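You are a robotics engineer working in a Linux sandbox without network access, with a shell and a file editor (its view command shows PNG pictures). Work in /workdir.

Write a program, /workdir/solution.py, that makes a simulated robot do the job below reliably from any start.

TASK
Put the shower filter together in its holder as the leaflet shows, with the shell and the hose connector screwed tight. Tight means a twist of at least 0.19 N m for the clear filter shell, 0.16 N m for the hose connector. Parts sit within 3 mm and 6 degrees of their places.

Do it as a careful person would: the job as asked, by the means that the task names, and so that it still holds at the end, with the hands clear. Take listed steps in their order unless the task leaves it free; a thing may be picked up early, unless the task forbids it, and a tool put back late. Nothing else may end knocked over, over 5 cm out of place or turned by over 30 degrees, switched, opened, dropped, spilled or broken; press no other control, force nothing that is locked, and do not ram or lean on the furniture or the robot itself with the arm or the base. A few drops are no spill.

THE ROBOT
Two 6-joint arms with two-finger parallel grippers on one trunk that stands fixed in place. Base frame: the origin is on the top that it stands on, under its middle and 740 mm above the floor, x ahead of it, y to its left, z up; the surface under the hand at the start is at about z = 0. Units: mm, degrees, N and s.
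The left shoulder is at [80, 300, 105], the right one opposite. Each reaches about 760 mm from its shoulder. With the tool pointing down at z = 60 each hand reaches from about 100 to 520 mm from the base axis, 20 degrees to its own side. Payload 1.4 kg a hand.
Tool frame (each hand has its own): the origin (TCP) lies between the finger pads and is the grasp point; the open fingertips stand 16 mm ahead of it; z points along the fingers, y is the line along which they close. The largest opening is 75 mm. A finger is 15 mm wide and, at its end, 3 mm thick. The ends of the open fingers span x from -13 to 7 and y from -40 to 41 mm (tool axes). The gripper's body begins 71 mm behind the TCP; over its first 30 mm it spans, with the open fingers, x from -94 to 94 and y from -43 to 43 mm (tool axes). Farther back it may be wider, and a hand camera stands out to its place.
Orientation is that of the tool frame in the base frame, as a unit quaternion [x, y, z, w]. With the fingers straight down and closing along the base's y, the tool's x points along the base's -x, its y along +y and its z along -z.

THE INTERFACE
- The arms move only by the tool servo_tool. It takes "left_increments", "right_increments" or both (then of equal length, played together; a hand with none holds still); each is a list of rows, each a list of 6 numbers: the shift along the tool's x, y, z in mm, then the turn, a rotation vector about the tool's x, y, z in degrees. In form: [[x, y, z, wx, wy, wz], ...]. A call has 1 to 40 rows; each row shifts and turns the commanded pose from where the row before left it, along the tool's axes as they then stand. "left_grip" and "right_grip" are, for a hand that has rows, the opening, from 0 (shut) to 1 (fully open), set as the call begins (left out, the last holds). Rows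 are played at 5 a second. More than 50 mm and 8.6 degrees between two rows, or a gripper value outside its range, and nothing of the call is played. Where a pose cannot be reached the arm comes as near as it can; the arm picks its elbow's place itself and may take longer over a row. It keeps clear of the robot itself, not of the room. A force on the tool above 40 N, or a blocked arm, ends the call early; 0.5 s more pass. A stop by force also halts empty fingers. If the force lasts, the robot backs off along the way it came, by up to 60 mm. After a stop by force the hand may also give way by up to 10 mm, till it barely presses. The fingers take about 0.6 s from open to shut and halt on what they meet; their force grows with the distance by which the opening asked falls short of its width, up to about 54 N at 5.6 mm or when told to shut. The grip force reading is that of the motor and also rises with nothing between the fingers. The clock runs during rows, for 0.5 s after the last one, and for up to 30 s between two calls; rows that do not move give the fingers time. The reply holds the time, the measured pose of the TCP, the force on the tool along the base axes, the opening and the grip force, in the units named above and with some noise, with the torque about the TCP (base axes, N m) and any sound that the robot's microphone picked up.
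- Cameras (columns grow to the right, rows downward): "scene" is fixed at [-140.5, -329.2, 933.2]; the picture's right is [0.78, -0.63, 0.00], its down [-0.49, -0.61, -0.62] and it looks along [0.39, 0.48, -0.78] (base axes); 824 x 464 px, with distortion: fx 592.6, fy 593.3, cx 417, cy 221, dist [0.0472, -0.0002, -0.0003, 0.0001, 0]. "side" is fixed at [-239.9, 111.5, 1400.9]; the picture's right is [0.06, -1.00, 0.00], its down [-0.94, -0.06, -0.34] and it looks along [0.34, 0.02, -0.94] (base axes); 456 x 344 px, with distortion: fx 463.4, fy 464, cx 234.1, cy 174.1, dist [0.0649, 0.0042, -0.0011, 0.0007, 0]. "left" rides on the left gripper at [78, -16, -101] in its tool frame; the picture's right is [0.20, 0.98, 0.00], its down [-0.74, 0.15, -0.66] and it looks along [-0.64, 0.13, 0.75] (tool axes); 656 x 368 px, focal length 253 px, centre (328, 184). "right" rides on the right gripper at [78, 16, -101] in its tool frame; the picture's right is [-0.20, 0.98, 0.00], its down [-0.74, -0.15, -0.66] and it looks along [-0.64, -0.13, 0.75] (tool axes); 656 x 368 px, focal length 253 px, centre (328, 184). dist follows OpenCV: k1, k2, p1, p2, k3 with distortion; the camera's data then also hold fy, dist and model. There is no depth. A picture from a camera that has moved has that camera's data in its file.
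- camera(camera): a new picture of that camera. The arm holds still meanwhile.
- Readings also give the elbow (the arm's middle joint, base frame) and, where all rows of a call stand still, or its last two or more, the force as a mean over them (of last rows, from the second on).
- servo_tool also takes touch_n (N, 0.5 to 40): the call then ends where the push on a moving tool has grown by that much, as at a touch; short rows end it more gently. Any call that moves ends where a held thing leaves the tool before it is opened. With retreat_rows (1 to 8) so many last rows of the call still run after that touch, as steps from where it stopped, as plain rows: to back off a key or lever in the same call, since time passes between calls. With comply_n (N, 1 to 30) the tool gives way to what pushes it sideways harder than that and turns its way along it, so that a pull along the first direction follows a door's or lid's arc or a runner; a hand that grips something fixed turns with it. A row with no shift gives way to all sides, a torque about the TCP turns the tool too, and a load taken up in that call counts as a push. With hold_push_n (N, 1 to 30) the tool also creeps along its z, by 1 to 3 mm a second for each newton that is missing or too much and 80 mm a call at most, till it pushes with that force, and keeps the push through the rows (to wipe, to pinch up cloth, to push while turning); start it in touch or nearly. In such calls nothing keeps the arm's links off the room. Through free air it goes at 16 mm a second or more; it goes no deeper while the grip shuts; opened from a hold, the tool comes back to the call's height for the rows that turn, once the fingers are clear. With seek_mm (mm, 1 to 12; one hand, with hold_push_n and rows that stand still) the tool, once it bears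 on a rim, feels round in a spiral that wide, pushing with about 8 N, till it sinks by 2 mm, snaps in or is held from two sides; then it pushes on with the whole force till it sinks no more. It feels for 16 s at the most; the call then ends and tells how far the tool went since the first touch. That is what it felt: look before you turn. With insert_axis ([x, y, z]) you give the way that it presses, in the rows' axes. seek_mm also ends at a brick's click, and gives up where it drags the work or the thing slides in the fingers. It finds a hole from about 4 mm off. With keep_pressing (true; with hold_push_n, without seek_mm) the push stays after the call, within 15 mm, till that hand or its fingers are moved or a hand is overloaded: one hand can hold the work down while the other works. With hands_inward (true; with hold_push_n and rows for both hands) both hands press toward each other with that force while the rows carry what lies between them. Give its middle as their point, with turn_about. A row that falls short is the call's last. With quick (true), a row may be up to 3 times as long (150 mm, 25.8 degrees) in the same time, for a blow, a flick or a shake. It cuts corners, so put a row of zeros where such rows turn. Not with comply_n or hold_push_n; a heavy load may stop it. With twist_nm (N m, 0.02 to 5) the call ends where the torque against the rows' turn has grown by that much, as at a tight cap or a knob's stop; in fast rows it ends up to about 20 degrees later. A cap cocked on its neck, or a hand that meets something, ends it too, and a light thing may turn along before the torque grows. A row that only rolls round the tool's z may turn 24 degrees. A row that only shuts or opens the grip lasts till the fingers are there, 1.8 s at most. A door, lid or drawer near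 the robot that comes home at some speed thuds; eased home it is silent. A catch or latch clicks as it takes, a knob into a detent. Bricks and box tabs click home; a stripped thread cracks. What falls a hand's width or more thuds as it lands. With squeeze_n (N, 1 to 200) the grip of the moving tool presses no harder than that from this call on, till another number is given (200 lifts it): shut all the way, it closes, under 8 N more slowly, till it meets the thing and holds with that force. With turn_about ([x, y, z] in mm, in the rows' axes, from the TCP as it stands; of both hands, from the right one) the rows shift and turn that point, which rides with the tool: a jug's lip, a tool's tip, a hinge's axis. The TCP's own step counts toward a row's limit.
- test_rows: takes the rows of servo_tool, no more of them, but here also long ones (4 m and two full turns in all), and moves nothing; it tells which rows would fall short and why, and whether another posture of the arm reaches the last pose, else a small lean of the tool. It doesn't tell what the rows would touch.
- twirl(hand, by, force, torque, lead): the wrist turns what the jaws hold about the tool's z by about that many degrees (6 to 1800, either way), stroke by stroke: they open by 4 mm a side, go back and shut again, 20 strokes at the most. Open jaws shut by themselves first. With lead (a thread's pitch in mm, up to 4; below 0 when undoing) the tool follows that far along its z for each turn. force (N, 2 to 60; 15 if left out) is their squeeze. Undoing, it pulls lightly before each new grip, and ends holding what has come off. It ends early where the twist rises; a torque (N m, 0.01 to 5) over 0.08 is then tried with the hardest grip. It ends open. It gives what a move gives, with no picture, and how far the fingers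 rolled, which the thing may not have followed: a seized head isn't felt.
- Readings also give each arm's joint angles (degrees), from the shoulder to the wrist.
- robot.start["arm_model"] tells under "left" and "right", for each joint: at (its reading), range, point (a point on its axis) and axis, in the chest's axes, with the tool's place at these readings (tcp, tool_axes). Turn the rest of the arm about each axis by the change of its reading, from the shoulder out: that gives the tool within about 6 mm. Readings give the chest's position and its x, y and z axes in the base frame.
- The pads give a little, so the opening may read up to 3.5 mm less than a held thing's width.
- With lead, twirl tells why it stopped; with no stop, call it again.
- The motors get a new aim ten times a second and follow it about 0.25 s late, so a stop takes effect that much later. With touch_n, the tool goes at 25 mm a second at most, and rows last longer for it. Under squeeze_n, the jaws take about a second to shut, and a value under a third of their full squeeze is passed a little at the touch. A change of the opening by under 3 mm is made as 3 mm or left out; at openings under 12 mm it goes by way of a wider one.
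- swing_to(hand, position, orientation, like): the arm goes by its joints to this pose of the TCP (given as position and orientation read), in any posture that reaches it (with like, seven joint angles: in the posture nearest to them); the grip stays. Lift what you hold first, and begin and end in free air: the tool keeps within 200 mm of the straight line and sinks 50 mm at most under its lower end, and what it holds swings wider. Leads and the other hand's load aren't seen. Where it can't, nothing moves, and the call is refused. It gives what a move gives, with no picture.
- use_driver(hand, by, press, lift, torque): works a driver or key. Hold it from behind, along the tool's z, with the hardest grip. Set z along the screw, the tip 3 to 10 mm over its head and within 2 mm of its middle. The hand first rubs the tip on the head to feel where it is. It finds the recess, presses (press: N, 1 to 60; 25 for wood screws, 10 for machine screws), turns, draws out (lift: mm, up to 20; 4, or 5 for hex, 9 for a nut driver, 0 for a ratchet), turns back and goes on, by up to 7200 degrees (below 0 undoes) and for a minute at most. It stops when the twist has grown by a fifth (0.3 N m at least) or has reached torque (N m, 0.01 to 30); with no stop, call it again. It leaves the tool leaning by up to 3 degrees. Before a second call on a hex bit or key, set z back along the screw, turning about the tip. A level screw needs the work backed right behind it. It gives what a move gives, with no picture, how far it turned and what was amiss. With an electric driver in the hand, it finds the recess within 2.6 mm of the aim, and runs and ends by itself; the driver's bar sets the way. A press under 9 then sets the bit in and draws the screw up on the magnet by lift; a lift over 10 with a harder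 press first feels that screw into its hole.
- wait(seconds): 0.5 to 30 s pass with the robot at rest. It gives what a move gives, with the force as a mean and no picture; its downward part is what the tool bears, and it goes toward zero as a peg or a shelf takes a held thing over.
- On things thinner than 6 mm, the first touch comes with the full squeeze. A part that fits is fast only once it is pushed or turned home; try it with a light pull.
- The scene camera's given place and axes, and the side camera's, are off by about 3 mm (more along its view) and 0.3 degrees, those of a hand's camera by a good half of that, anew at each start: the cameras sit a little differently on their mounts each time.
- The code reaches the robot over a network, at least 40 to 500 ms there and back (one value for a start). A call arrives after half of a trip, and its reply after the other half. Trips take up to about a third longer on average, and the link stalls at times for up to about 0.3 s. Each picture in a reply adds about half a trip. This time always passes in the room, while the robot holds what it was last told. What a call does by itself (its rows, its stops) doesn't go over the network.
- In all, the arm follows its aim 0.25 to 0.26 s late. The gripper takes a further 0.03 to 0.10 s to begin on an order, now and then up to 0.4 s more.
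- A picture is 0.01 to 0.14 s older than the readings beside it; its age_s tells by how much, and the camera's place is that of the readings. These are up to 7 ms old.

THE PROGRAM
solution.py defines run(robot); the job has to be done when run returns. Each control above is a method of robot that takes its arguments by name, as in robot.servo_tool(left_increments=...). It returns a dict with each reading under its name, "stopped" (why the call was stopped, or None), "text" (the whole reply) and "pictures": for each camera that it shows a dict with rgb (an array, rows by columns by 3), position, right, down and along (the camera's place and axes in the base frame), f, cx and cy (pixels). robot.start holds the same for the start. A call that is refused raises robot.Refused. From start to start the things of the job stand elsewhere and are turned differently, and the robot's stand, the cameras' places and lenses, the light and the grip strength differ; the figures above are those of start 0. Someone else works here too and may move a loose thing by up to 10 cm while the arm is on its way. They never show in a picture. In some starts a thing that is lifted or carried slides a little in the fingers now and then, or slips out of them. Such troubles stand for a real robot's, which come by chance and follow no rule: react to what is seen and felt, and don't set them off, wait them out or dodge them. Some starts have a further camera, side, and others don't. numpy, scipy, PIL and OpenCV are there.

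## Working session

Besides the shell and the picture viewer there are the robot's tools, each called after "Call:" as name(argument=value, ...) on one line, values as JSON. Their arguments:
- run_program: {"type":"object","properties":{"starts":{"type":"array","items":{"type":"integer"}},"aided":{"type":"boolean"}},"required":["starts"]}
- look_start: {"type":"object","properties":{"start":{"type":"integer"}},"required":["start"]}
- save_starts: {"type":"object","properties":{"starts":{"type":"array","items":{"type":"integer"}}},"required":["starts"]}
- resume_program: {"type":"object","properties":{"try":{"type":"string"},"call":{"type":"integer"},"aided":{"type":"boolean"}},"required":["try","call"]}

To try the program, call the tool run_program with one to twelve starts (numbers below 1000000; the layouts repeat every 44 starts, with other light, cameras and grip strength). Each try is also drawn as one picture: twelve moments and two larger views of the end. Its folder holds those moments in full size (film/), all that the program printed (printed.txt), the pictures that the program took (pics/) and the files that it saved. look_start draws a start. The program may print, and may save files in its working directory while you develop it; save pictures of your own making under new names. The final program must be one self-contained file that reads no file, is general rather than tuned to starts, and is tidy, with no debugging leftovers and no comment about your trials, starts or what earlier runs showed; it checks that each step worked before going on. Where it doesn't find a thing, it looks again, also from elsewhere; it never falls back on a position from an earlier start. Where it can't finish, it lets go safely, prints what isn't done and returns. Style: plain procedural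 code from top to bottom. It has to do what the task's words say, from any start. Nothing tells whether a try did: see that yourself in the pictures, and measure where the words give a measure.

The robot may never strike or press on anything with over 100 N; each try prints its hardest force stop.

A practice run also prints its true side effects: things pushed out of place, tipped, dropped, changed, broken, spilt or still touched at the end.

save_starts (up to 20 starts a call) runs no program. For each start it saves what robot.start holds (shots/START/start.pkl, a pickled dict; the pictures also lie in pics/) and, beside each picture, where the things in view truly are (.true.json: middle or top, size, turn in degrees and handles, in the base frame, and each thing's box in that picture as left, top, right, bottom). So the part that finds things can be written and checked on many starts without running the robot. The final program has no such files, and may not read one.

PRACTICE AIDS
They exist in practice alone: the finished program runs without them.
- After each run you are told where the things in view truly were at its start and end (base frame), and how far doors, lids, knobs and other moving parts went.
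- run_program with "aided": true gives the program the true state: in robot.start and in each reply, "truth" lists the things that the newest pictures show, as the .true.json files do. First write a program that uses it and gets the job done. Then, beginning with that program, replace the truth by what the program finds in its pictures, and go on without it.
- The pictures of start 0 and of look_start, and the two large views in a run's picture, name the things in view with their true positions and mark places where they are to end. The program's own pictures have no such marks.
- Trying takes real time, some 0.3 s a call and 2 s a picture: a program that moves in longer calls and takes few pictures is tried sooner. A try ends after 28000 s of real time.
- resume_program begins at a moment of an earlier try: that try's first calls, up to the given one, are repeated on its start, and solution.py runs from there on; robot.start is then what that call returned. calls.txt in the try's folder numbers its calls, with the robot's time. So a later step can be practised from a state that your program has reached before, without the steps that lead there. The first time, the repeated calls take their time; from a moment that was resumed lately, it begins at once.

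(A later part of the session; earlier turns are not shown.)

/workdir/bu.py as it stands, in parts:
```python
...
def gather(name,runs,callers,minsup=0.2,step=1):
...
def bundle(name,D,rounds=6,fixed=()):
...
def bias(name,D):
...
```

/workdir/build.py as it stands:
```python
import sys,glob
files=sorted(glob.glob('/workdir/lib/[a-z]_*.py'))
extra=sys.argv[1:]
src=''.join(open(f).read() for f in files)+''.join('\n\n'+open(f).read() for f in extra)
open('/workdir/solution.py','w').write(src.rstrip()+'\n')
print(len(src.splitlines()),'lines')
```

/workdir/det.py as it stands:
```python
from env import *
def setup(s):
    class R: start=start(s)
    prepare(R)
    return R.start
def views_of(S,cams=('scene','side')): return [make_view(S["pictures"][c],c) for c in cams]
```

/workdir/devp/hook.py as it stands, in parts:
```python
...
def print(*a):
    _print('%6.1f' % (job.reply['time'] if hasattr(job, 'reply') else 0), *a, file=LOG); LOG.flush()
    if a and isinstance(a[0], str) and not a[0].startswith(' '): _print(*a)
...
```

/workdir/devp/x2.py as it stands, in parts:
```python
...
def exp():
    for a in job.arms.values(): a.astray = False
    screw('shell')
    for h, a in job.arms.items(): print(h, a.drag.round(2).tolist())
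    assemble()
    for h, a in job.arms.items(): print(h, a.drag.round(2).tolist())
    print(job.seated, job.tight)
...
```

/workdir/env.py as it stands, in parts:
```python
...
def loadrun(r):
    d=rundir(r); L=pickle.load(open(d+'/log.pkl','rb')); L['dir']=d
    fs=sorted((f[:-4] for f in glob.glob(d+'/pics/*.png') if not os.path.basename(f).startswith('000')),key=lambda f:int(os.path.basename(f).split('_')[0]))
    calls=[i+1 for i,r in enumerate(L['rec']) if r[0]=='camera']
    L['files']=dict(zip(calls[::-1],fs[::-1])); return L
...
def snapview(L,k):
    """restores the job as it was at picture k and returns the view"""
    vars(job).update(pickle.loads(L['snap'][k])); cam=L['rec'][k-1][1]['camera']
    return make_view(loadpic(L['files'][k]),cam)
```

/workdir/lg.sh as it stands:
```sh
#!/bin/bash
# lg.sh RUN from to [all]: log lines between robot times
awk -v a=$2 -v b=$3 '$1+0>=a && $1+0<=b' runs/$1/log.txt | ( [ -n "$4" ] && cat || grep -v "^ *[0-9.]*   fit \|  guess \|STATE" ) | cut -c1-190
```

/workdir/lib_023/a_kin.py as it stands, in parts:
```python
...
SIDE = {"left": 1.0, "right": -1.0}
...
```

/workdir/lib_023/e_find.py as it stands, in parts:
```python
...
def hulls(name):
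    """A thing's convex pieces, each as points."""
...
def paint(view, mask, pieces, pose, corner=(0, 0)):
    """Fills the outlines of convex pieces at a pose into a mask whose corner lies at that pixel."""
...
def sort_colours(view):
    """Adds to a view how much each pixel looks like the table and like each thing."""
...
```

```bash
cd /workdir && cat rc.py mk.py env.py; ./lg.sh 023_start15 0 700 all | grep -v "  fit " | head -120
```

```text
from env import *
import builtins
# rc.py name RUN:pics : recognise offline
name=sys.argv[1]
for a in sys.argv[2:]:
    r,ks=a.split(':'); L=loadrun('runs/'+r)
    for k in map(int,ks.split(',')):
        v=snapview(L,k)
        T=[t for t in L['rec'][k-1][2].get('truth',[]) if NAMES.get(t['name'])==name]
        print(k,[(t['centre'],t['tilt']) for t in T]); print(recognise(v,name))
from env import *
name=sys.argv[1]; rows=[]
for a in sys.argv[2:]:
    r,ks=a.split(':'); L=loadrun('runs/'+r)
    for k in map(int,ks.split(',')):
        v=snapview(L,k); g=evidence(v,name)
        cm=lambda a:cv2.applyColorMap((255*np.clip(a,0,1)).astype(np.uint8),cv2.COLORMAP_JET)
        im=v.rgb[...,::-1].copy(); im[v.robot>0,2]=200; im[v.beyond,1]=150
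        rows.append(cv2.resize(np.hstack([im,cm(v.like[name]),cm(g[...,0]/2+.5)]),(1320,247)))
        print(k,[s.round() for s in spots(v,g,name)][:4])
cv2.imwrite('v/a.png',np.vstack(rows))
from dev import *
import glob,sys
for f in sorted(glob.glob('/workdir/lib/[a-z]_*.py')): exec(compile(open(f).read(),f,'exec'))
_h=open('/workdir/devp/hook.py').read()
exec(_h[_h.index('def overlay'):_h.index('_locate = locate')]); exec(_h[_h.index('NAMES = '):])
def rundir(r): return glob.glob(f'/workdir/runs/{r}*')[0] if not os.path.isdir(str(r)) else r
def loadrun(r):
    d=rundir(r); L=pickle.load(open(d+'/log.pkl','rb')); L['dir']=d
    fs=sorted((f[:-4] for f in glob.glob(d+'/pics/*.png') if not os.path.basename(f).startswith('000')),key=lambda f:int(os.path.basename(f).split('_')[0]))
    calls=[i+1 for i,r in enumerate(L['rec']) if r[0]=='camera']
    L['files']=dict(zip(calls[::-1],fs[::-1])); return L
def fitview(L,F):
    p=loadpic(L['files'][F['pic']])
    v=make_view(p,'x'); v.camera=F['camera']; v.pose=F['vpose']; v.free=np.unpackbits(F['free'])[:v.free.size].reshape(v.free.shape)
    return v
job.shift=np.eye(4)
def snapview(L,k):
    """restores the job as it was at picture k and returns the view"""
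    vars(job).update(pickle.loads(L['snap'][k])); cam=L['rec'][k-1][1]['camera']
    return make_view(loadpic(L['files'][k]),cam)
   8.6   detect leaflet pic 4 ['scene', 'side', 'scene', 'side'] 1.58 (array([ 586., -244.,    0.]), array([0., 0., 1.])) []
   8.6   detect holder pic 4 ['scene', 'side', 'scene', 'side'] 1.94 (array([ 306., -157.,   30.]), array([0., 0., 1.])) []
   8.6   detect strainer pic 4 ['scene', 'side', 'scene', 'side'] 1.35 (array([322., -38.,  13.]), array([ 0.8, -0. , -0.5])) [([312.0, -28.0, 14.0], 0)]
   8.6   detect sleeve pic 4 ['scene', 'side', 'scene', 'side'] 1.31 (array([-18., 572.,  21.]), array([-0.1,  1. ,  0. ])) [([120.0, -471.0, 38.0], 0)]
   8.6   detect core pic 4 ['scene', 'side', 'scene', 'side'] 0.87 (array([362.,  61.,  38.]), array([0., 0., 1.])) [([362.0, 58.0, 38.0], 0)]
   8.6   detect shell pic 4 ['scene', 'side', 'scene', 'side'] 2.17 (array([ 414., -125.,   30.]), array([-1. ,  0.3,  0. ])) [([405.0, -122.0, 29.0], 90)]
   8.6   detect connector pic 4 ['scene', 'side', 'scene', 'side'] 2.54 (array([ 178., -167.,   18.]), array([0., 0., 1.])) [([174.0, -164.0, 18.0], 0)]
   8.6   >> learn_arm ['right'] call 4
  35.0   >> learn_arm ['left'] call 12
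  62.3   >> inspect ['sleeve', 'left'] call 21
  62.3   >> inspect ['core', 'left'] call 21
  68.1    see_part connector 0.0 0.0
  68.1   detect core pic 23 ['left'] 0.81 (array([368.,  59.,  38.]), array([0., 0., 1.])) [([362.0, 58.0, 38.0], 0)]
  68.1    guess [1.75 1.7  0.63] [369.  57.  38.] [-0.  0.  1.]
  68.1    guess [1.77 1.72 0.64] [369.  57.  38.] [-0.  0.  1.]
  68.1    guess [0.51 0.51 0.1 ] [373.  33.  13.] [-0.2  1.  -0. ]
  68.1    guess [0.82 0.82 0.22] [371.  38.  26.] [ 0.1 -0.9 -0.5]
  68.1   >> inspect ['strainer', 'right'] call 23
  82.1    see_part core 0.63 0.5
  82.1    see_part connector 0.0 0.0
  82.1   detect strainer pic 26 ['right'] 0.76 (array([371., -34.,  14.]), array([0., 0., 1.])) [([365.0, -34.0, 14.0], 0)]
  82.1    guess [0.92 0.92 0.19] [372. -36.  14.] [ 1.   0.1 -0.2]
  82.1    guess [1.31 1.26 0.33] [370. -35.  15.] [-0. -0.  1.]
  82.1    guess [0.72 0.72 0.14] [366. -42.  13.] [ 0.8 -0.2 -0.5]
  82.1    guess [0.44 0.44 0.1 ] [364. -36.  16.] [-0.8  0.1 -0.5]
  85.3    see_part core 0.66 0.52
  85.3    see_part connector 0.0 0.0
  85.3   detect strainer pic 28 ['right'] 0.69 (array([371., -33.,  14.]), array([0., 0., 1.])) [([365.0, -34.0, 14.0], 0)]
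  85.3    guess [1.51 1.46 0.51] [369. -34.  17.] [-0. -0.  1.]
  85.3    guess [1.51 1.46 0.51] [369. -34.  17.] [ 0. -0.  1.]
  85.3    guess [0.96 0.96 0.27] [366. -31.  10.] [ 0.2  0.8 -0.5]
  85.3    guess [0.48 0.48 0.14] [367. -38.  16.] [-0.1 -0.8 -0.5]
  85.3   >> inspect ['shell', 'right'] call 28
  89.4    see_part strainer 0.72 0.34
  89.4    see_part core 0.6 0.62
  89.4    see_part connector 0.0 0.0
  89.4   detect shell pic 30 ['right'] 0.74 (array([ 415., -122.,   30.]), array([-1. ,  0.2,  0. ])) [([405.0, -122.0, 29.0], 90)]
  89.4    guess [1.28 1.   0.2 ] [ 409. -124.   29.] [-1.   0.2  0. ]
  89.4    guess [0.54 0.5  0.09] [ 397. -131.   62.] [-0.1 -0.2  1. ]
  89.4    guess [1.3  1.   0.21] [ 409. -124.   29.] [-1.   0.2 -0. ]
  89.4    guess [1.1  1.08 0.26] [ 420. -127.   29.] [ 1.  -0.2  0. ]
  89.4   >> inspect ['connector', 'right'] call 30
  94.0    see_part strainer 0.0 0.0
  94.0    see_part core -0.0 0.0
  94.0   detect connector pic 32 ['right'] 0.48 (array([ 178., -164.,   18.]), array([0., 0., 1.])) [([174.0, -164.0, 18.0], 0)]
  94.0    guess [1.   0.95 0.3 ] [ 176. -162.   15.] [0. 0. 1.]
  94.0    guess [1.01 0.96 0.31] [ 176. -162.   15.] [0. 0. 1.]
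  94.0    guess [0.67 0.67 0.15] [ 177. -161.   16.] [-0.2  0.9 -0.4]
  94.0    guess [0.52 0.52 0.12] [ 176. -159.   19.] [ 0.2 -0.8  0.5]
  94.0   >> find ['sleeve'] call 32
 101.3   detect sleeve pic 35 ['scene', 'side'] 0.43 (array([ 123., -477.,   38.]), array([0., 0., 1.])) [([120.0, -471.0, 38.0], 0)]
 101.3   >> inspect ['sleeve', 'right'] call 35
 104.9    see_part strainer 0.0 0.0
 104.9    see_part core 0.0 0.0
 104.9    see_part connector 0.0 0.0
 104.9   detect sleeve pic 37 ['right'] 0.26 (array([ 117., -472.,   38.]), array([0., 0., 1.])) [([120.0, -471.0, 38.0], 0)]
 104.9    guess [0.81 0.76 0.33] [ 117. -471.   37.] [ 0. -0.  1.]
 104.9    guess [0.79 0.74 0.33] [ 117. -471.   37.] [0. 0. 1.]
 104.9    guess [0.16 0.16 0.06] [ 123. -487.   20.] [-0.3  1.  -0. ]
 104.9    guess [0.21 0.21 0.1 ] [ 123. -489.   21.] [ 0.4 -0.9  0. ]
 115.2   detect sleeve pic 40 ['right'] 0.12 (array([506., -92.,  21.]), array([0., 1., 0.])) [([120.0, -471.0, 38.0], 0)]
 126.0   detect sleeve pic 43 ['right'] 0.25 (array([501., -84.,  21.]), array([-0.,  1.,  0.])) [([120.0, -471.0, 38.0], 0)]
 126.0   >> inspect ['sleeve', 'right'] call 43
 131.5    see_part strainer 0.0 0.0
 131.5    see_part core 0.0 0.0
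 131.5    see_part connector 0.0 0.0
 131.5   detect sleeve pic 45 ['right'] 0.21 (array([506., -80.,  21.]), array([0., 1., 0.])) [([120.0, -471.0, 38.0], 0)]
 131.5    guess [0.47 0.47 0.19] [506. -78.  20.] [ 0.  1. -0.]
 131.5    guess [0.38 0.33 0.18] [513. -61.  47.] [0.2 0.  1. ]
 131.5    guess [0.47 0.47 0.2 ] [506. -78.  21.] [ 0.  1. -0.]
 131.5    guess [0.52 0.52 0.23] [506. -77.  21.] [-0. -1.  0.]
 136.8   detect sleeve pic 47 ['right'] 0.25 (array([495., -78.,  21.]), array([0., 1., 0.])) [([120.0, -471.0, 38.0], 0)]
 147.6   detect sleeve pic 50 ['right'] 0.00 None [([120.0, -471.0, 38.0], 0)]
 152.0   detect sleeve pic 52 ['right'] 0.00 None [([120.0, -471.0, 38.0], 0)]
 165.5   detect sleeve pic 55 ['left'] 0.00 None [([120.0, -471.0, 38.0], 0)]
 176.3   detect sleeve pic 58 ['left'] 0.00 None [([120.0, -471.0, 38.0], 0)]
 193.1   detect sleeve pic 61 ['right'] 0.00 None [([120.0, -471.0, 38.0], 0)]
 208.7   detect sleeve pic 64 ['left'] 0.00 None [([120.0, -471.0, 38.0], 0)]
 219.6   detect sleeve pic 67 ['left'] 0.00 None [([120.0, -471.0, 38.0], 0)]
 223.8   detect sleeve pic 69 ['left'] 0.00 None [([120.0, -471.0, 38.0], 0)]
 237.0   detect sleeve pic 72 ['right'] 0.00 None [([120.0, -471.0, 38.0], 0)]
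 248.4   detect sleeve pic 75 ['left'] 0.00 None [([120.0, -471.0, 38.0], 0)]
 248.4 Trouble: the sleeve is nowhere to be seen
 248.4   STATE 75 ('strainer',)
 248.4   >> inspect ['strainer', 'right'] call 75
 261.6    see_part core 0.5 0.7
 261.6    see_part connector 0.0 0.0
 261.6   detect strainer pic 78 ['right'] 0.69 (array([371., -33.,  14.]), array([0., 0., 1.])) [([365.0, -34.0, 14.0], 0)]
 261.6    guess [1.46 1.41 0.47] [369. -34.  16.] [-0. -0.  1.]
 261.6    guess [1.46 1.41 0.47] [369. -34.  16.] [-0. -0.  1.]
 261.6    guess [0.93 0.93 0.26] [371. -39.  12.] [ 0.8  0.1 -0.5]
 261.6    guess [0.48 0.48 0.15] [365. -36.  15.] [-0.8 -0.3 -0.5]
 261.6  plan strainer right 0 True 36 upright
 261.6   >> take ['strainer'] call 78
 267.9    see_part strainer 0.72 0.5
 272.2    see_part strainer 0.49 0.31
 279.6   STATE 89 ('right',)
 279.6   >> seat ['right'] call 89
 286.4    off [-0.79  1.78 32.4 ] tilt [0.5 0.4]
 299.1    trimmed [0.19 0.02 0.61]
 299.1    off [-0.87 -0.19  1.89] tilt [1.  0.3]
 311.6    trimmed [-0.11  0.03  2.07]
 311.6    off [-0.1  -0.13  2.33] tilt [1.3 0.5]
 314.5    dip [ 302.6 -163.2   52.5] 52.0 [-1.25, -0.67, -0.37]
 316.0    low [-1.5 -0.3  5.3] 45.0 [1.83, 1.2, 4.04]
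 316.0   >> let_go ['right'] call 107
 321.5   >> review_stack [] call 111
 321.5    review sleeve 0.07 0.23 -1.0963040638125463
 321.5    review strainer 0.46 1.0 -2.6739907338680595
 321.5   STATE 111 ('core',)
 321.5   >> inspect ['core', 'right'] call 111
 328.2    see_part connector 0.0 0.0
 328.2   detect core pic 113 ['right'] 0.81 (array([370.,  59.,  38.]), array([0., 0., 1.])) [([362.0, 58.0, 38.0], 0)]
 328.2    guess [1.48 1.43 0.44] [369.  59.  39.] [-0. -0.  1.]
 328.2    guess [1.58 1.53 0.53] [368.  59.  41.] [-0. -0.  1.]
 328.2    guess [0.79 0.79 0.17] [394.  64.  13.] [ 1.   0.2 -0. ]
 328.2    guess [0.75 0.75 0.15] [393.  63.  13.] [-1.  -0.2 -0. ]
 328.2  plan core right 20 True 3 upright
 328.2   >> take ['core'] call 113
 334.8    see_part core 0.64 0.61
```

```bash
cd /workdir && python3 build.py devp/hook.py devp/wrap.py && python3 mk.py sleeve 023_start15:37,150
```

```text
1827 lines
37 [array([ 127., -469.,    0.]), array([ 140., -500.,    0.])]
150 [array([ 128., -468.,    0.]), array([ 138., -500.,    0.])]
```

View /workdir/v/a.png

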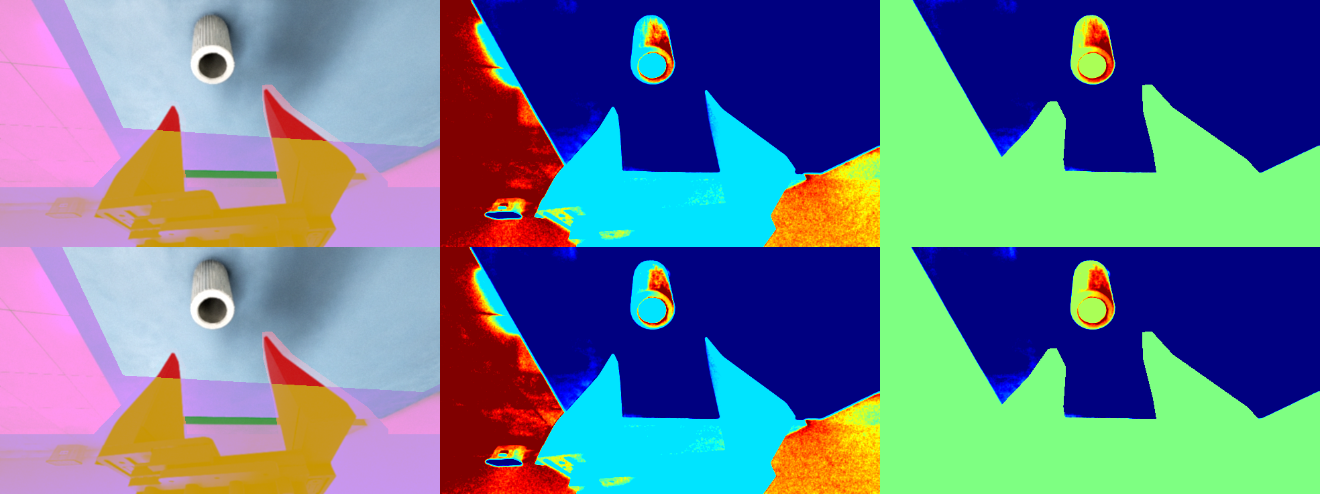

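```bash
cd /workdir && cat > co.py <<'E'
from env import *
name=sys.argv[1]
for d in sorted(glob.glob('runs/02[123]*')):
    L=loadrun(d); out=[]
    for F in L['fits']:
        if F['name']==name and F['caller']=='fit_on_table' and F['support']>.3 and F['camera'] in SIDE and F['pic'] not in [o[0] for o in out] and len(out)<3:
            try: v=snapview(L,F['pic'])
            except Exception as e: continue
            rgb = cv2.GaussianBlur(v.rgb.astype(np.float32), (0, 0), 0.6) + 8
            light, blue = np.log(rgb.mean(-1)), np.log(rgb[..., 2] / rgb[..., 0])
            sort_colours(v)
            m=cv2.erode(paint(v,np.zeros_like(v.free),hulls(name),F['pose']),np.ones((3,3)))*v.free>0
            near=(cv2.dilate(m.astype(np.uint8),np.ones((71,71)))>0)&(v.table>.9)&(v.robot==0)&~m
            tb,tl=np.median(blue[near]),np.median(light[near])
            out.append((F['pic'],))
            print(d[5:],F['pic'],'table blue %.2f light %3.0f'%(tb,np.exp(tl)),'rel blue',np.percentile(blue[m]-tb,[10,50,90]).round(2),'ratio',(np.percentile(blue[m]-tb,[10,50,90])/tb).round(2),'light',np.percentile(light[m]-tl,[10,50,90]).round(2),'like %.2f'%v.like[name][m].mean())
E
OMP_NUM_THREADS=1 python3 co.py sleeve
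```

```text
021_start1 28 table blue 0.25 light 157 rel blue [-0.66 -0.44 -0.36] ratio [-2.61 -1.75 -1.44] light [-1.39 -0.32  0.42] like 0.66
021_start1 30 table blue 0.27 light 132 rel blue [-0.57 -0.4  -0.37] ratio [-2.12 -1.52 -1.4 ] light [-0.75  0.33  0.61] like 0.81
021_start1 32 table blue 0.27 light 117 rel blue [-0.47 -0.46 -0.44] ratio [-1.74 -1.69 -1.62] light [-0.08  0.09  0.27] like 0.96
021_start13 24 table blue 0.37 light 107 rel blue [-0.66 -0.48 -0.44] ratio [-1.79 -1.29 -1.18] light [-0.89  0.09  0.69] like 0.85
021_start13 26 table blue 0.36 light  91 rel blue [-0.63 -0.47 -0.44] ratio [-1.74 -1.3  -1.2 ] light [-0.86  0.5   0.87] like 0.86
021_start13 31 table blue 0.30 light 130 rel blue [-0.51 -0.46 -0.37] ratio [-1.69 -1.53 -1.24] light [-0.69  0.19  0.53] like 0.80
021_start4 30 table blue 0.34 light  97 rel blue [-0.54 -0.48 -0.44] ratio [-1.6  -1.41 -1.3 ] light [-0.15  0.3   0.46] like 0.92
021_start4 32 table blue 0.36 light 116 rel blue [-0.57 -0.45 -0.43] ratio [-1.59 -1.26 -1.19] light [-0.99  0.42  0.66] like 0.84
021_start4 41 table blue 0.31 light 131 rel blue [-0.35 -0.33 -0.31] ratio [-1.14 -1.07 -1.01] light [-0.52 -0.28 -0.14] like 0.42
021_start5 29 table blue 0.44 light 106 rel blue [-0.45 -0.41 -0.31] ratio [-1.03 -0.94 -0.72] light [-0.48 -0.24 -0.11] like 0.56
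021_start5 34 table blue 0.41 light 124 rel blue [-0.58 -0.45 -0.43] ratio [-1.4  -1.1  -1.04] light [-1.09  0.32  0.62] like 0.83
021_start5 54 table blue 0.44 light 114 rel blue [-0.48 -0.45 -0.43] ratio [-1.09 -1.03 -0.98] light [-0.19  0.18  0.32] like 0.95
021_start6 28 table blue 0.42 light 111 rel blue [-0.6  -0.47 -0.46] ratio [-1.44 -1.13 -1.09] light [-1.04  0.19  0.67] like 0.84
021_start6 132 table blue 0.43 light  86 rel blue [-0.68 -0.52 -0.46] ratio [-1.59 -1.21 -1.09] light [-1.63  0.26  0.59] like 0.83
021_start6 136 table blue 0.44 light 102 rel blue [-0.57 -0.48 -0.45] ratio [-1.3  -1.11 -1.03] light [-0.46  0.16  0.4 ] like 0.92
021_start9 26 table blue 0.34 light 103 rel blue [-0.54 -0.49 -0.43] ratio [-1.58 -1.41 -1.25] light [-0.34  0.31  0.64] like 0.92
021_start9 30 table blue 0.34 light 105 rel blue [-0.56 -0.48 -0.43] ratio [-1.65 -1.42 -1.25] light [-0.42  0.5   0.82] like 0.89
021_start9 35 table blue 0.40 light 106 rel blue [-0.54 -0.47 -0.43] ratio [-1.36 -1.18 -1.08] light [-0.26  0.53  0.75] like 0.91
022_start1 30 table blue 0.25 light 165 rel blue [-0.65 -0.45 -0.36] ratio [-2.6  -1.78 -1.44] light [-1.42 -0.36  0.41] like 0.65
022_start1 32 table blue 0.27 light 134 rel blue [-0.57 -0.4  -0.37] ratio [-2.16 -1.49 -1.37] light [-0.79  0.31  0.6 ] like 0.80
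022_start1 34 table blue 0.27 light 113 rel blue [-0.47 -0.46 -0.44] ratio [-1.74 -1.69 -1.63] light [-0.07  0.13  0.28] like 0.97
022_start10 28 table blue 0.58 light 115 rel blue [-0.46 -0.4  -0.35] ratio [-0.79 -0.69 -0.6 ] light [-0.54 -0.11  0.2 ] like 0.75
022_start10 33 table blue 0.43 light  98 rel blue [-0.58 -0.49 -0.46] ratio [-1.34 -1.14 -1.07] light [-0.78  0.31  0.78] like 0.83
022_start10 36 table blue 0.57 light 111 rel blue [-0.46 -0.41 -0.35] ratio [-0.81 -0.71 -0.61] light [-0.59 -0.08  0.31] like 0.78
022_start11 28 table blue 0.39 light 112 rel blue [-0.49 -0.47 -0.45] ratio [-1.28 -1.2  -1.17] light [0.02 0.44 0.59] like 0.98
022_start11 30 table blue 0.38 light  98 rel blue [-0.57 -0.48 -0.44] ratio [-1.49 -1.24 -1.15] light [-0.92  0.56  0.72] like 0.87
022_start11 34 table blue 0.39 light 123 rel blue [-0.48 -0.46 -0.44] ratio [-1.24 -1.19 -1.15] light [-0.09  0.12  0.3 ] like 0.98
022_start13 24 table blue 0.37 light 107 rel blue [-0.66 -0.47 -0.44] ratio [-1.79 -1.28 -1.18] light [-0.89  0.1   0.69] like 0.86
022_start13 26 table blue 0.36 light  91 rel blue [-0.62 -0.47 -0.43] ratio [-1.72 -1.3  -1.2 ] light [-0.84  0.5   0.87] like 0.85
022_start13 28 table blue 0.36 light  81 rel blue [-0.59 -0.53 -0.5 ] ratio [-1.62 -1.46 -1.39] light [-0.41  0.33  0.68] like 0.89
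022_start5 29 table blue 0.44 light 105 rel blue [-0.45 -0.43 -0.32] ratio [-1.04 -0.98 -0.74] light [-0.41 -0.18 -0.12] like 0.58
022_start5 31 table blue 0.44 light 111 rel blue [-0.48 -0.45 -0.43] ratio [-1.09 -1.02 -0.97] light [-0.24  0.16  0.33] like 0.93
022_start5 34 table blue 0.41 light 124 rel blue [-0.58 -0.45 -0.43] ratio [-1.4  -1.1  -1.05] light [-1.09  0.32  0.62] like 0.83
022_start9 28 table blue 0.34 light  84 rel blue [-0.57 -0.48 -0.43] ratio [-1.64 -1.4  -1.24] light [-0.43  0.53  0.83] like 0.88
022_start9 33 table blue 0.40 light 103 rel blue [-0.55 -0.48 -0.43] ratio [-1.36 -1.19 -1.08] light [-0.29  0.52  0.75] like 0.91
022_start9 103 table blue 0.33 light  94 rel blue [-0.61 -0.48 -0.42] ratio [-1.83 -1.45 -1.26] light [-0.82  0.34  0.8 ] like 0.84
023_start12 26 table blue 0.31 light 106 rel blue [-0.62 -0.46 -0.39] ratio [-2.   -1.48 -1.27] light [-1.02 -0.24  0.56] like 0.71
023_start12 28 table blue 0.30 light  91 rel blue [-0.66 -0.5  -0.43] ratio [-2.22 -1.67 -1.45] light [-1.66 -0.14  0.57] like 0.80
023_start12 31 table blue 0.45 light 110 rel blue [-0.51 -0.42 -0.36] ratio [-1.14 -0.93 -0.8 ] light [-0.5   0.05  0.67] like 0.86
023_start14 24 table blue 0.43 light  97 rel blue [-0.59 -0.45 -0.43] ratio [-1.37 -1.06 -1.01] light [-0.82  0.51  0.82] like 0.87
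023_start14 26 table blue 0.44 light  99 rel blue [-0.59 -0.49 -0.45] ratio [-1.33 -1.1  -1.02] light [-2.18  0.4   0.69] like 0.72
023_start14 203 table blue 0.43 light  97 rel blue [-0.6  -0.47 -0.44] ratio [-1.39 -1.08 -1.02] light [-0.83  0.47  0.8 ] like 0.88
023_start15 37 table blue 0.27 light 190 rel blue [-0.49 -0.32 -0.27] ratio [-1.79 -1.17 -1.  ] light [-1.22 -0.1   0.32] like 0.53
023_start15 150 table blue 0.27 light 191 rel blue [-0.48 -0.31 -0.27] ratio [-1.76 -1.13 -0.99] light [-1.16 -0.1   0.32] like 0.51
023_start16 24 table blue 0.32 light 108 rel blue [-0.53 -0.45 -0.41] ratio [-1.68 -1.42 -1.29] light [-0.21  0.35  0.66] like 0.94
023_start16 26 table blue 0.31 light 128 rel blue [-0.55 -0.42 -0.39] ratio [-1.76 -1.34 -1.24] light [-0.73  0.4   0.63] like 0.85
023_start16 28 table blue 0.32 light 134 rel blue [-0.43 -0.41 -0.4 ] ratio [-1.35 -1.27 -1.24] light [0.17 0.35 0.4 ] like 0.95
023_start17 27 table blue 0.37 light 120 rel blue [-0.65 -0.44 -0.41] ratio [-1.76 -1.2  -1.12] light [-1.77 -0.07  0.58] like 0.75
023_start17 29 table blue 0.40 light  89 rel blue [-0.57 -0.48 -0.46] ratio [-1.43 -1.2  -1.15] light [-0.59  0.56  0.8 ] like 0.89
023_start17 32 table blue 0.37 light 104 rel blue [-0.5  -0.48 -0.47] ratio [-1.34 -1.3  -1.26] light [-0.13  0.32  0.52] like 0.97
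023_start36 27 table blue 0.47 light 131 rel blue [-0.48 -0.44 -0.39] ratio [-1.01 -0.94 -0.82] light [-0.35  0.07  0.34] like 0.86
023_start36 33 table blue 0.60 light 110 rel blue [-0.57 -0.51 -0.48] ratio [-0.94 -0.85 -0.79] light [-0.66  0.01  0.51] like 0.84
023_start36 35 table blue 0.61 light  96 rel blue [-0.56 -0.52 -0.48] ratio [-0.92 -0.85 -0.8 ] light [-0.9   0.5   0.74] like 0.86
023_start38 38 table blue 0.37 light 109 rel blue [-0.56 -0.49 -0.46] ratio [-1.5  -1.31 -1.25] light [-0.73  0.44  0.78] like 0.85
023_start38 119 table blue 0.37 light 110 rel blue [-0.55 -0.48 -0.45] ratio [-1.5  -1.31 -1.22] light [-0.67  0.41  0.8 ] like 0.87
023_start38 122 table blue 0.36 light 101 rel blue [-0.68 -0.5  -0.47] ratio [-1.86 -1.36 -1.28] light [-1.11  0.17  0.54] like 0.85
023_start42 32 table blue 0.50 light 111 rel blue [-0.55 -0.47 -0.44] ratio [-1.09 -0.93 -0.87] light [-0.77  0.55  0.66] like 0.87
023_start42 118 table blue 0.50 light 117 rel blue [-0.57 -0.47 -0.44] ratio [-1.14 -0.95 -0.89] light [-0.92  0.35  0.65] like 0.85
```

```bash
cd /workdir && cat det2.py; cat bu.py; cat bi.py; cat st.py
```

```text
from det import *
import time
cams=sys.argv[1].split(','); ss=eval(sys.argv[2]); H={}
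for s in ss:
    S=setup(s); T={NAMES.get(n,n):truepose(t) for n,t in truth(s).items()}
    t0=time.time(); V=views_of(S,cams); out=f'{s:2d}'
    for name in ['leaflet','holder','strainer','sleeve','core','shell','connector']:
        p,sc=detect(name,V)
        if p is None: out+=f' | {name[:3]} none      '; continue
        if sc>0.4: job.things[name]=p
        if name=='holder': H[s]=(p,sc); out+=f' | hol {sc:.2f} {p[0,3]:3.0f},{p[1,3]:4.0f},{np.degrees(np.arctan2(p[1,0],p[0,0])):3.0f}'; continue
        if name not in T: out+=f' | {name[:3]} {sc:.2f}  ?? '; continue
        m=rise(SHAPES[name].height/2 if name in SHAPES else 0); e=norm((p@m-T[name]@m)[:2,3]); k=2 if name=='shell' else 0
        a=np.degrees(np.arccos(np.clip(p[:3,k]@T[name][:3,k],-1,1)))
        out+=f' | {name[:3]} {sc:.2f} {e:3.0f}'+('!' if e>15 and sc>.4 else ' ')+(f'{a:3.0f}' if name in('shell','leaflet') else '')
    print(out,f'{time.time()-t0:.0f}s',flush=True)

from env import *
def gather(name,runs,callers,minsup=0.2,step=1):
    D=[]
    for r in sorted(sum([glob.glob('runs/'+a+'*') for a in runs],[])):
        L=loadrun(r); seen=set()
        st=[t for o in L['rec'] for t in o[2].get('truth',[]) if 'shell' in t['name']]
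        c=np.array(st[-1]['centre'][:2])+[0.4,0] if st and abs(st[-1]['centre'][2]-101)<1 else None
        H={F['pic']:F for F in L['fits'] if F['caller']=='sight_holder'}
        for F in L['fits']:
            if F['name']!=name or F['caller'] not in callers or F['support']<minsup or F['camera'] not in SIDE or F['pic'] in seen: continue
            if norm(F['vpose'][:3,3]-F['pose'][:3,3])>260: continue
            seen.add(F['pic'])
            if len(seen)%step: continue
            T=[t for t in L['rec'][F['pic']-1][2].get('truth',[]) if NAMES.get(t['name'])==name]
            D.append(SimpleNamespace(F=F,v=fitview(L,F),run=r[5:],pose=F['pose'],true=np.array(T[0]['centre'])-[*c,0] if T and c is not None and F['pic'] in H else None,c=c,H=H.get(F['pic'])))
    return D
def bundle(name,D,rounds=6,fixed=()):
    S=SHAPES[name]
    for it in range(rounds):
        n=2*len(S.rings)+len(S.walls); A=np.zeros((n,n)); b=np.zeros(n); W=np.zeros(n); N=np.zeros(n); sup=[]
        for d in D:
            F=d.F; fit=refine(d.v,name,d.pose,F['expected'],F['spread'],F['others'],(2.5,2,1.5)); d.pose=fit.pose; sup.append(fit.support)
            pl,uv,nr,t=traced(d.v,name,d.pose,F['others'])
            if len(uv)<15: continue
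            s,w=nearest_edges(d.v,uv,nr,t,1.5); w=w/(1+(s/.6)**2)**2
            seen=inv(d.v.pose)@d.pose; rr=np.hypot(*pl[:,:2].T)
            J=lambda dp:((pixels(d.v,apply(seen,pl+.01*dp))-uv)*nr).sum(1)/.01
            jr,jz=J(pl*[1,1,0]/rr[:,None]),J(UP); Js=np.zeros((n,len(uv))); used=np.zeros(len(uv),bool)
            for i,(z,r,_,_) in enumerate(S.rings):
                m=(abs(pl[:,2]-z)<1e-6)&(abs(rr-r)<1e-6); Js[2*i]=jz*m; Js[2*i+1]=jr*m; used|=m; W[2*i]+=w[m].sum(); N[2*i]+=m.sum()
            for i,(r,z0,z1,_,_) in enumerate(S.walls):
                m=~used&(abs(rr-r)<1e-6)&(pl[:,2]>z0)&(pl[:,2]<z1); k=2*len(S.rings)+i; Js[k]=jr*m; W[k]+=w[m].sum(); N[k]+=m.sum()
            Jp=((pixels(d.v,apply(seen@nudge(.01*np.eye(6)),pl))-uv)*nr).sum(-1)/.01
            prior=np.diag(np.asarray(F['spread'],float)**-2)
            App=inv((Jp*w)@Jp.T+prior); Asp=(Js*w)@Jp.T
            A+=(Js*w)@Js.T-Asp@App@Asp.T; b+=(Js*w)@s-Asp@App@((Jp*w)@s-prior@nudge_of(inv(F['expected'])@d.pose))
        reg=np.full(n,8.0); reg[list(fixed)]=1e7
        x=1.5*np.linalg.solve(A+np.diag(reg),b)
        S.rings=[(round(z+x[2*i],2),round(r+x[2*i+1],2),c,t) for i,(z,r,c,t) in enumerate(S.rings)]
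        S.walls=[(round(r+x[2*len(S.rings)+i],2),*o) for i,(r,*o) in enumerate(S.walls)]
        print(it,'sup %.3f'%np.mean(sup),[(float(z),float(r)) for z,r,_,_ in S.rings],[float(w[0]) for w in S.walls])
    print('weights',(W/np.maximum(N,1))[N>0].round(2))
def bias(name,D):
    import collections
    rows=collections.defaultdict(list)
    for d in D:
        F=d.F
        if d.true is None or F['caller']!='see_load': continue
        fit=locate(d.v,name,F['expected'],F['spread'],F['reach'],F['trials'],F['others'])
        h=F['camera']; out=np.r_[d.c,0]-foot(h); out[2]=0; out/=norm(out); B=np.array([out,np.cross(UP,out)*SIDE[h],UP])
        rows[d.run].append(np.r_[B@(d.true-middle_of(name,fit.pose)+F['others']['holder'][:3,3]),fit.support])
    a=np.array([np.mean(v,0) for v in rows.values()]); print('bias',a.mean(0).round(2),'sd',a.std(0).round(2),'out',a[:,0].round(1))
if __name__=='__main__':
    D=gather('shell',['021','022','023'],('see_load','see_seated','fit_on_table'),0.22,2); print(len(D))
    bias('shell',D)
    S=SHAPES['shell']
    S.solids=[(28.6,0,50),(29.6,50,83.5),(28.7,83.5,87.4),(26.8,87.4,89.2),(9.4,89.2,100.3),(8.2,100.3,101.3)]
    S.rings=[(0,28.5,56,0),(83.5,28.7,48,0),(87.4,28.7,48,0),(89.2,26.8,48,0),(100.3,9.4,20,0),(101.3,8.2,20,0)]
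    S.walls=[(28.6,0,48,14,1),(29.5,52,83,10,1),(9.4,90,100,4,0)]
    _h=hidden
    def hidden(p,e,s,g): return _h(p,e,[(r-.5,z0+.5*(z0<1),z1-.5) for r,z0,z1 in s] if s is S.solids and g<0 else s,g)
    bundle('shell',D,8,fixed=[0]); bias('shell',D)
from env import *
import collections
acc=collections.defaultdict(list)
for r in sorted(sum([glob.glob('runs/'+a+'*') for a in sys.argv[1:]],[])):
    L=pickle.load(open(r+'/log.pkl','rb'))
    st=[t for o in L['rec'] for t in o[2].get('truth',[]) if 'shell' in t['name']]
    if not st or abs(st[-1]['centre'][2]-101)>1: continue
    c=np.array(st[-1]['centre'][:2])+[0.4,0]
    by=collections.defaultdict(dict)
    for F in L['fits']: by[F['pic']].setdefault((F['caller'],F['name']),F)
    row=collections.defaultdict(list)
    for k,d in by.items():
        ld=[F for (cl,n),F in d.items() if cl=='see_load']; H=d.get(('sight_holder','holder'))
        if not ld or H is None: continue
        F=ld[0]; name=F['name']; h=F['camera']
        T=[t for t in L['rec'][k-1][2].get('truth',[]) if NAMES.get(t['name'])==name]
        if not T: continue
        out=np.r_[c,0]-foot(h); out[2]=0; out/=norm(out); B=np.array([out,np.cross(UP,out)*SIDE[h],UP])
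        est=middle_of(name,F['pose'])-F['others']['holder'][:3,3]
        direct=inv(F['vpose'])@F['pose']; hv=inv(H['vpose'])@H['pose']
        est2=H['pose'][:3,:3]@middle_of(name,inv(hv)@direct)
        tru=np.array(T[0]['centre'])-[*c,0]
        key=(name,'high' if F['pose'][2,3]>110 and name in('shell','sleeve') else 'low')
        row[key].append(np.r_[B@(tru-est),B@(tru-est2),T[0]['tilt'],np.degrees(np.arccos(F['pose'][2,2]))])
    for key,v in row.items(): acc[key].append((r[5:],len(v),np.mean(v,0)))
for key in sorted(acc):
    a=np.array([x[2] for x in acc[key]]); print(key,'true-est (out, side, up) mean',a.mean(0).round(1),'sd',a.std(0).round(1))
    if key[0]=='shell' and key[1]=='low':
        for x in acc[key]: print('    ',x[0],x[1],x[2].round(1))
import pickle,sys,glob,re,numpy as np
for r in sorted(sum([glob.glob('runs/'+a+'*') for a in sys.argv[2:]],[])):
    L=pickle.load(open(r+'/log.pkl','rb')); lines=open(r+'/log.txt').read().split('\n')
    times=[o.get('time') for _,_,o in L['rec']]
    end=[t for o in L['rec'] for t in o[2].get('truth',[]) if 'shell' in t['name']]
    if not end: continue
    c=np.array(end[-1]['centre'][:2])
    for n,l in enumerate(lines):
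        if '   started' in l:
            t=float(l.split()[0]); i=min((k for k in range(len(times)) if times[k]),key=lambda k:abs(times[k]-t))
            z=float(re.findall(r'\[(.*?)\]',l)[0].split()[2]); name='shell' if z<100 else 'connector'
            if name!=sys.argv[1]: continue
            row=[]
            for k in (i-2,i-1,i,i+1):
                T=[x for x in L['rec'][k][2].get('truth',[]) if name in x['name']]
                row.append('%3d %3d %3d t%d y%4d'%(*(np.array(T[0]['centre'])-[*c,0]),T[0]['tilt'],T[0]['yaw']) if T else '        -         ')
            held='let_go' in lines[n+2]
            f=L['rec'][i-1][2]; h='left' if 'left_increments' in L['rec'][i][1] else 'right'
            print(r[5:].ljust(12),'HELD' if held else 'no  ',' | '.join(row),f.get(h+'_mean force'))
```

```bash
cd /workdir && python3 build.py >/dev/null && export OMP_NUM_THREADS=1 && (python3 det2.py scene 'range(0,44)' > o1 2>&1 &) ; cd /workdir && cat det.py | head -20; sleep 5; cat o1
```

```text
from env import *
def setup(s):
    class R: start=start(s)
    prepare(R)
    return R.start
def views_of(S,cams=('scene','side')): return [make_view(S["pictures"][c],c) for c in cams]
 0 | lea 0.57   0   0 | hol 0.56 253, 133, -2 | str 0.85   9  | sle 0.72   7  | cor 0.50   9  | she none       | con 0.78   6  1s
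 1 | lea none       | hol none       | str 0.84   4  | sle 0.76  29! | cor 0.77  36! | she 0.74  11 175 | con 0.63 199! 2s
 2 | lea 0.62   7   3 | hol 0.54 250,  -7, -6 | str 0.78   2  | sle 0.61   3  | cor 0.59   4  | she 0.80  16! 90 | con 0.82   1  2s
```

```bash
cd /workdir && export OMP_NUM_THREADS=1 && cat > bu2.py <<'E'
from bu import *
import bu
name='connector'
D=gather(name,['021','022','023'],('see_load','fit_on_table','screw'),0.2,1); print(len(D))
bias(name,D)
bundle(name,D,8,fixed=[2]); bias(name,D)
E
timeout 550 python3 bu2.py
```

```text
200
bias [-1.56 -1.05  2.16  0.51] sd [0.48 0.96 0.73 0.06] out [-1.2 -1.3 -1.8 -1.5 -1.2 -0.9 -1.6 -1.4 -1.6 -1.7 -1.1 -1.5 -1.5 -2.3 -2.9]
0 sup 0.461 [(-0.19, 14.83), (17.3, 14.89), (19.64, 12.67), (34.71, 9.67), (35.91, 6.11)] [14.98, 9.78]
1 sup 0.505 [(-0.19, 14.95), (17.3, 14.99), (19.62, 12.72), (34.64, 9.69), (35.89, 6.13)] [15.04, 9.72]
2 sup 0.512 [(-0.16, 14.99), (17.3, 15.02), (19.6, 12.73), (34.56, 9.69), (35.84, 6.13)] [15.06, 9.68]
3 sup 0.515 [(-0.15, 15.02), (17.3, 15.04), (19.59, 12.74), (34.52, 9.68), (35.82, 6.13)] [15.08, 9.67]
4 sup 0.518 [(-0.13, 15.04), (17.3, 15.05), (19.58, 12.75), (34.46, 9.67), (35.82, 6.13)] [15.1, 9.67]
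5 sup 0.532 [(-0.12, 15.04), (17.3, 15.05), (19.58, 12.74), (34.36, 9.62), (35.82, 6.13)] [15.11, 9.67]
6 sup 0.584 [(-0.12, 15.05), (17.3, 15.05), (19.58, 12.74), (34.36, 9.62), (35.82, 6.13)] [15.12, 9.67]
7 sup 0.584 [(-0.11, 15.05), (17.3, 15.05), (19.58, 12.74), (34.36, 9.62), (35.82, 6.13)] [15.13, 9.67]
weights [0.36 0.42 0.5  0.76 0.23 0.47]
bias [-1.53 -0.98  1.77  0.69] sd [0.47 0.91 0.71 0.05] out [-1.3 -1.2 -1.8 -1.4 -1.1 -0.6 -1.6 -1.5 -1.6 -2.  -1.1 -1.4 -1.5 -2.3 -2.6]
```

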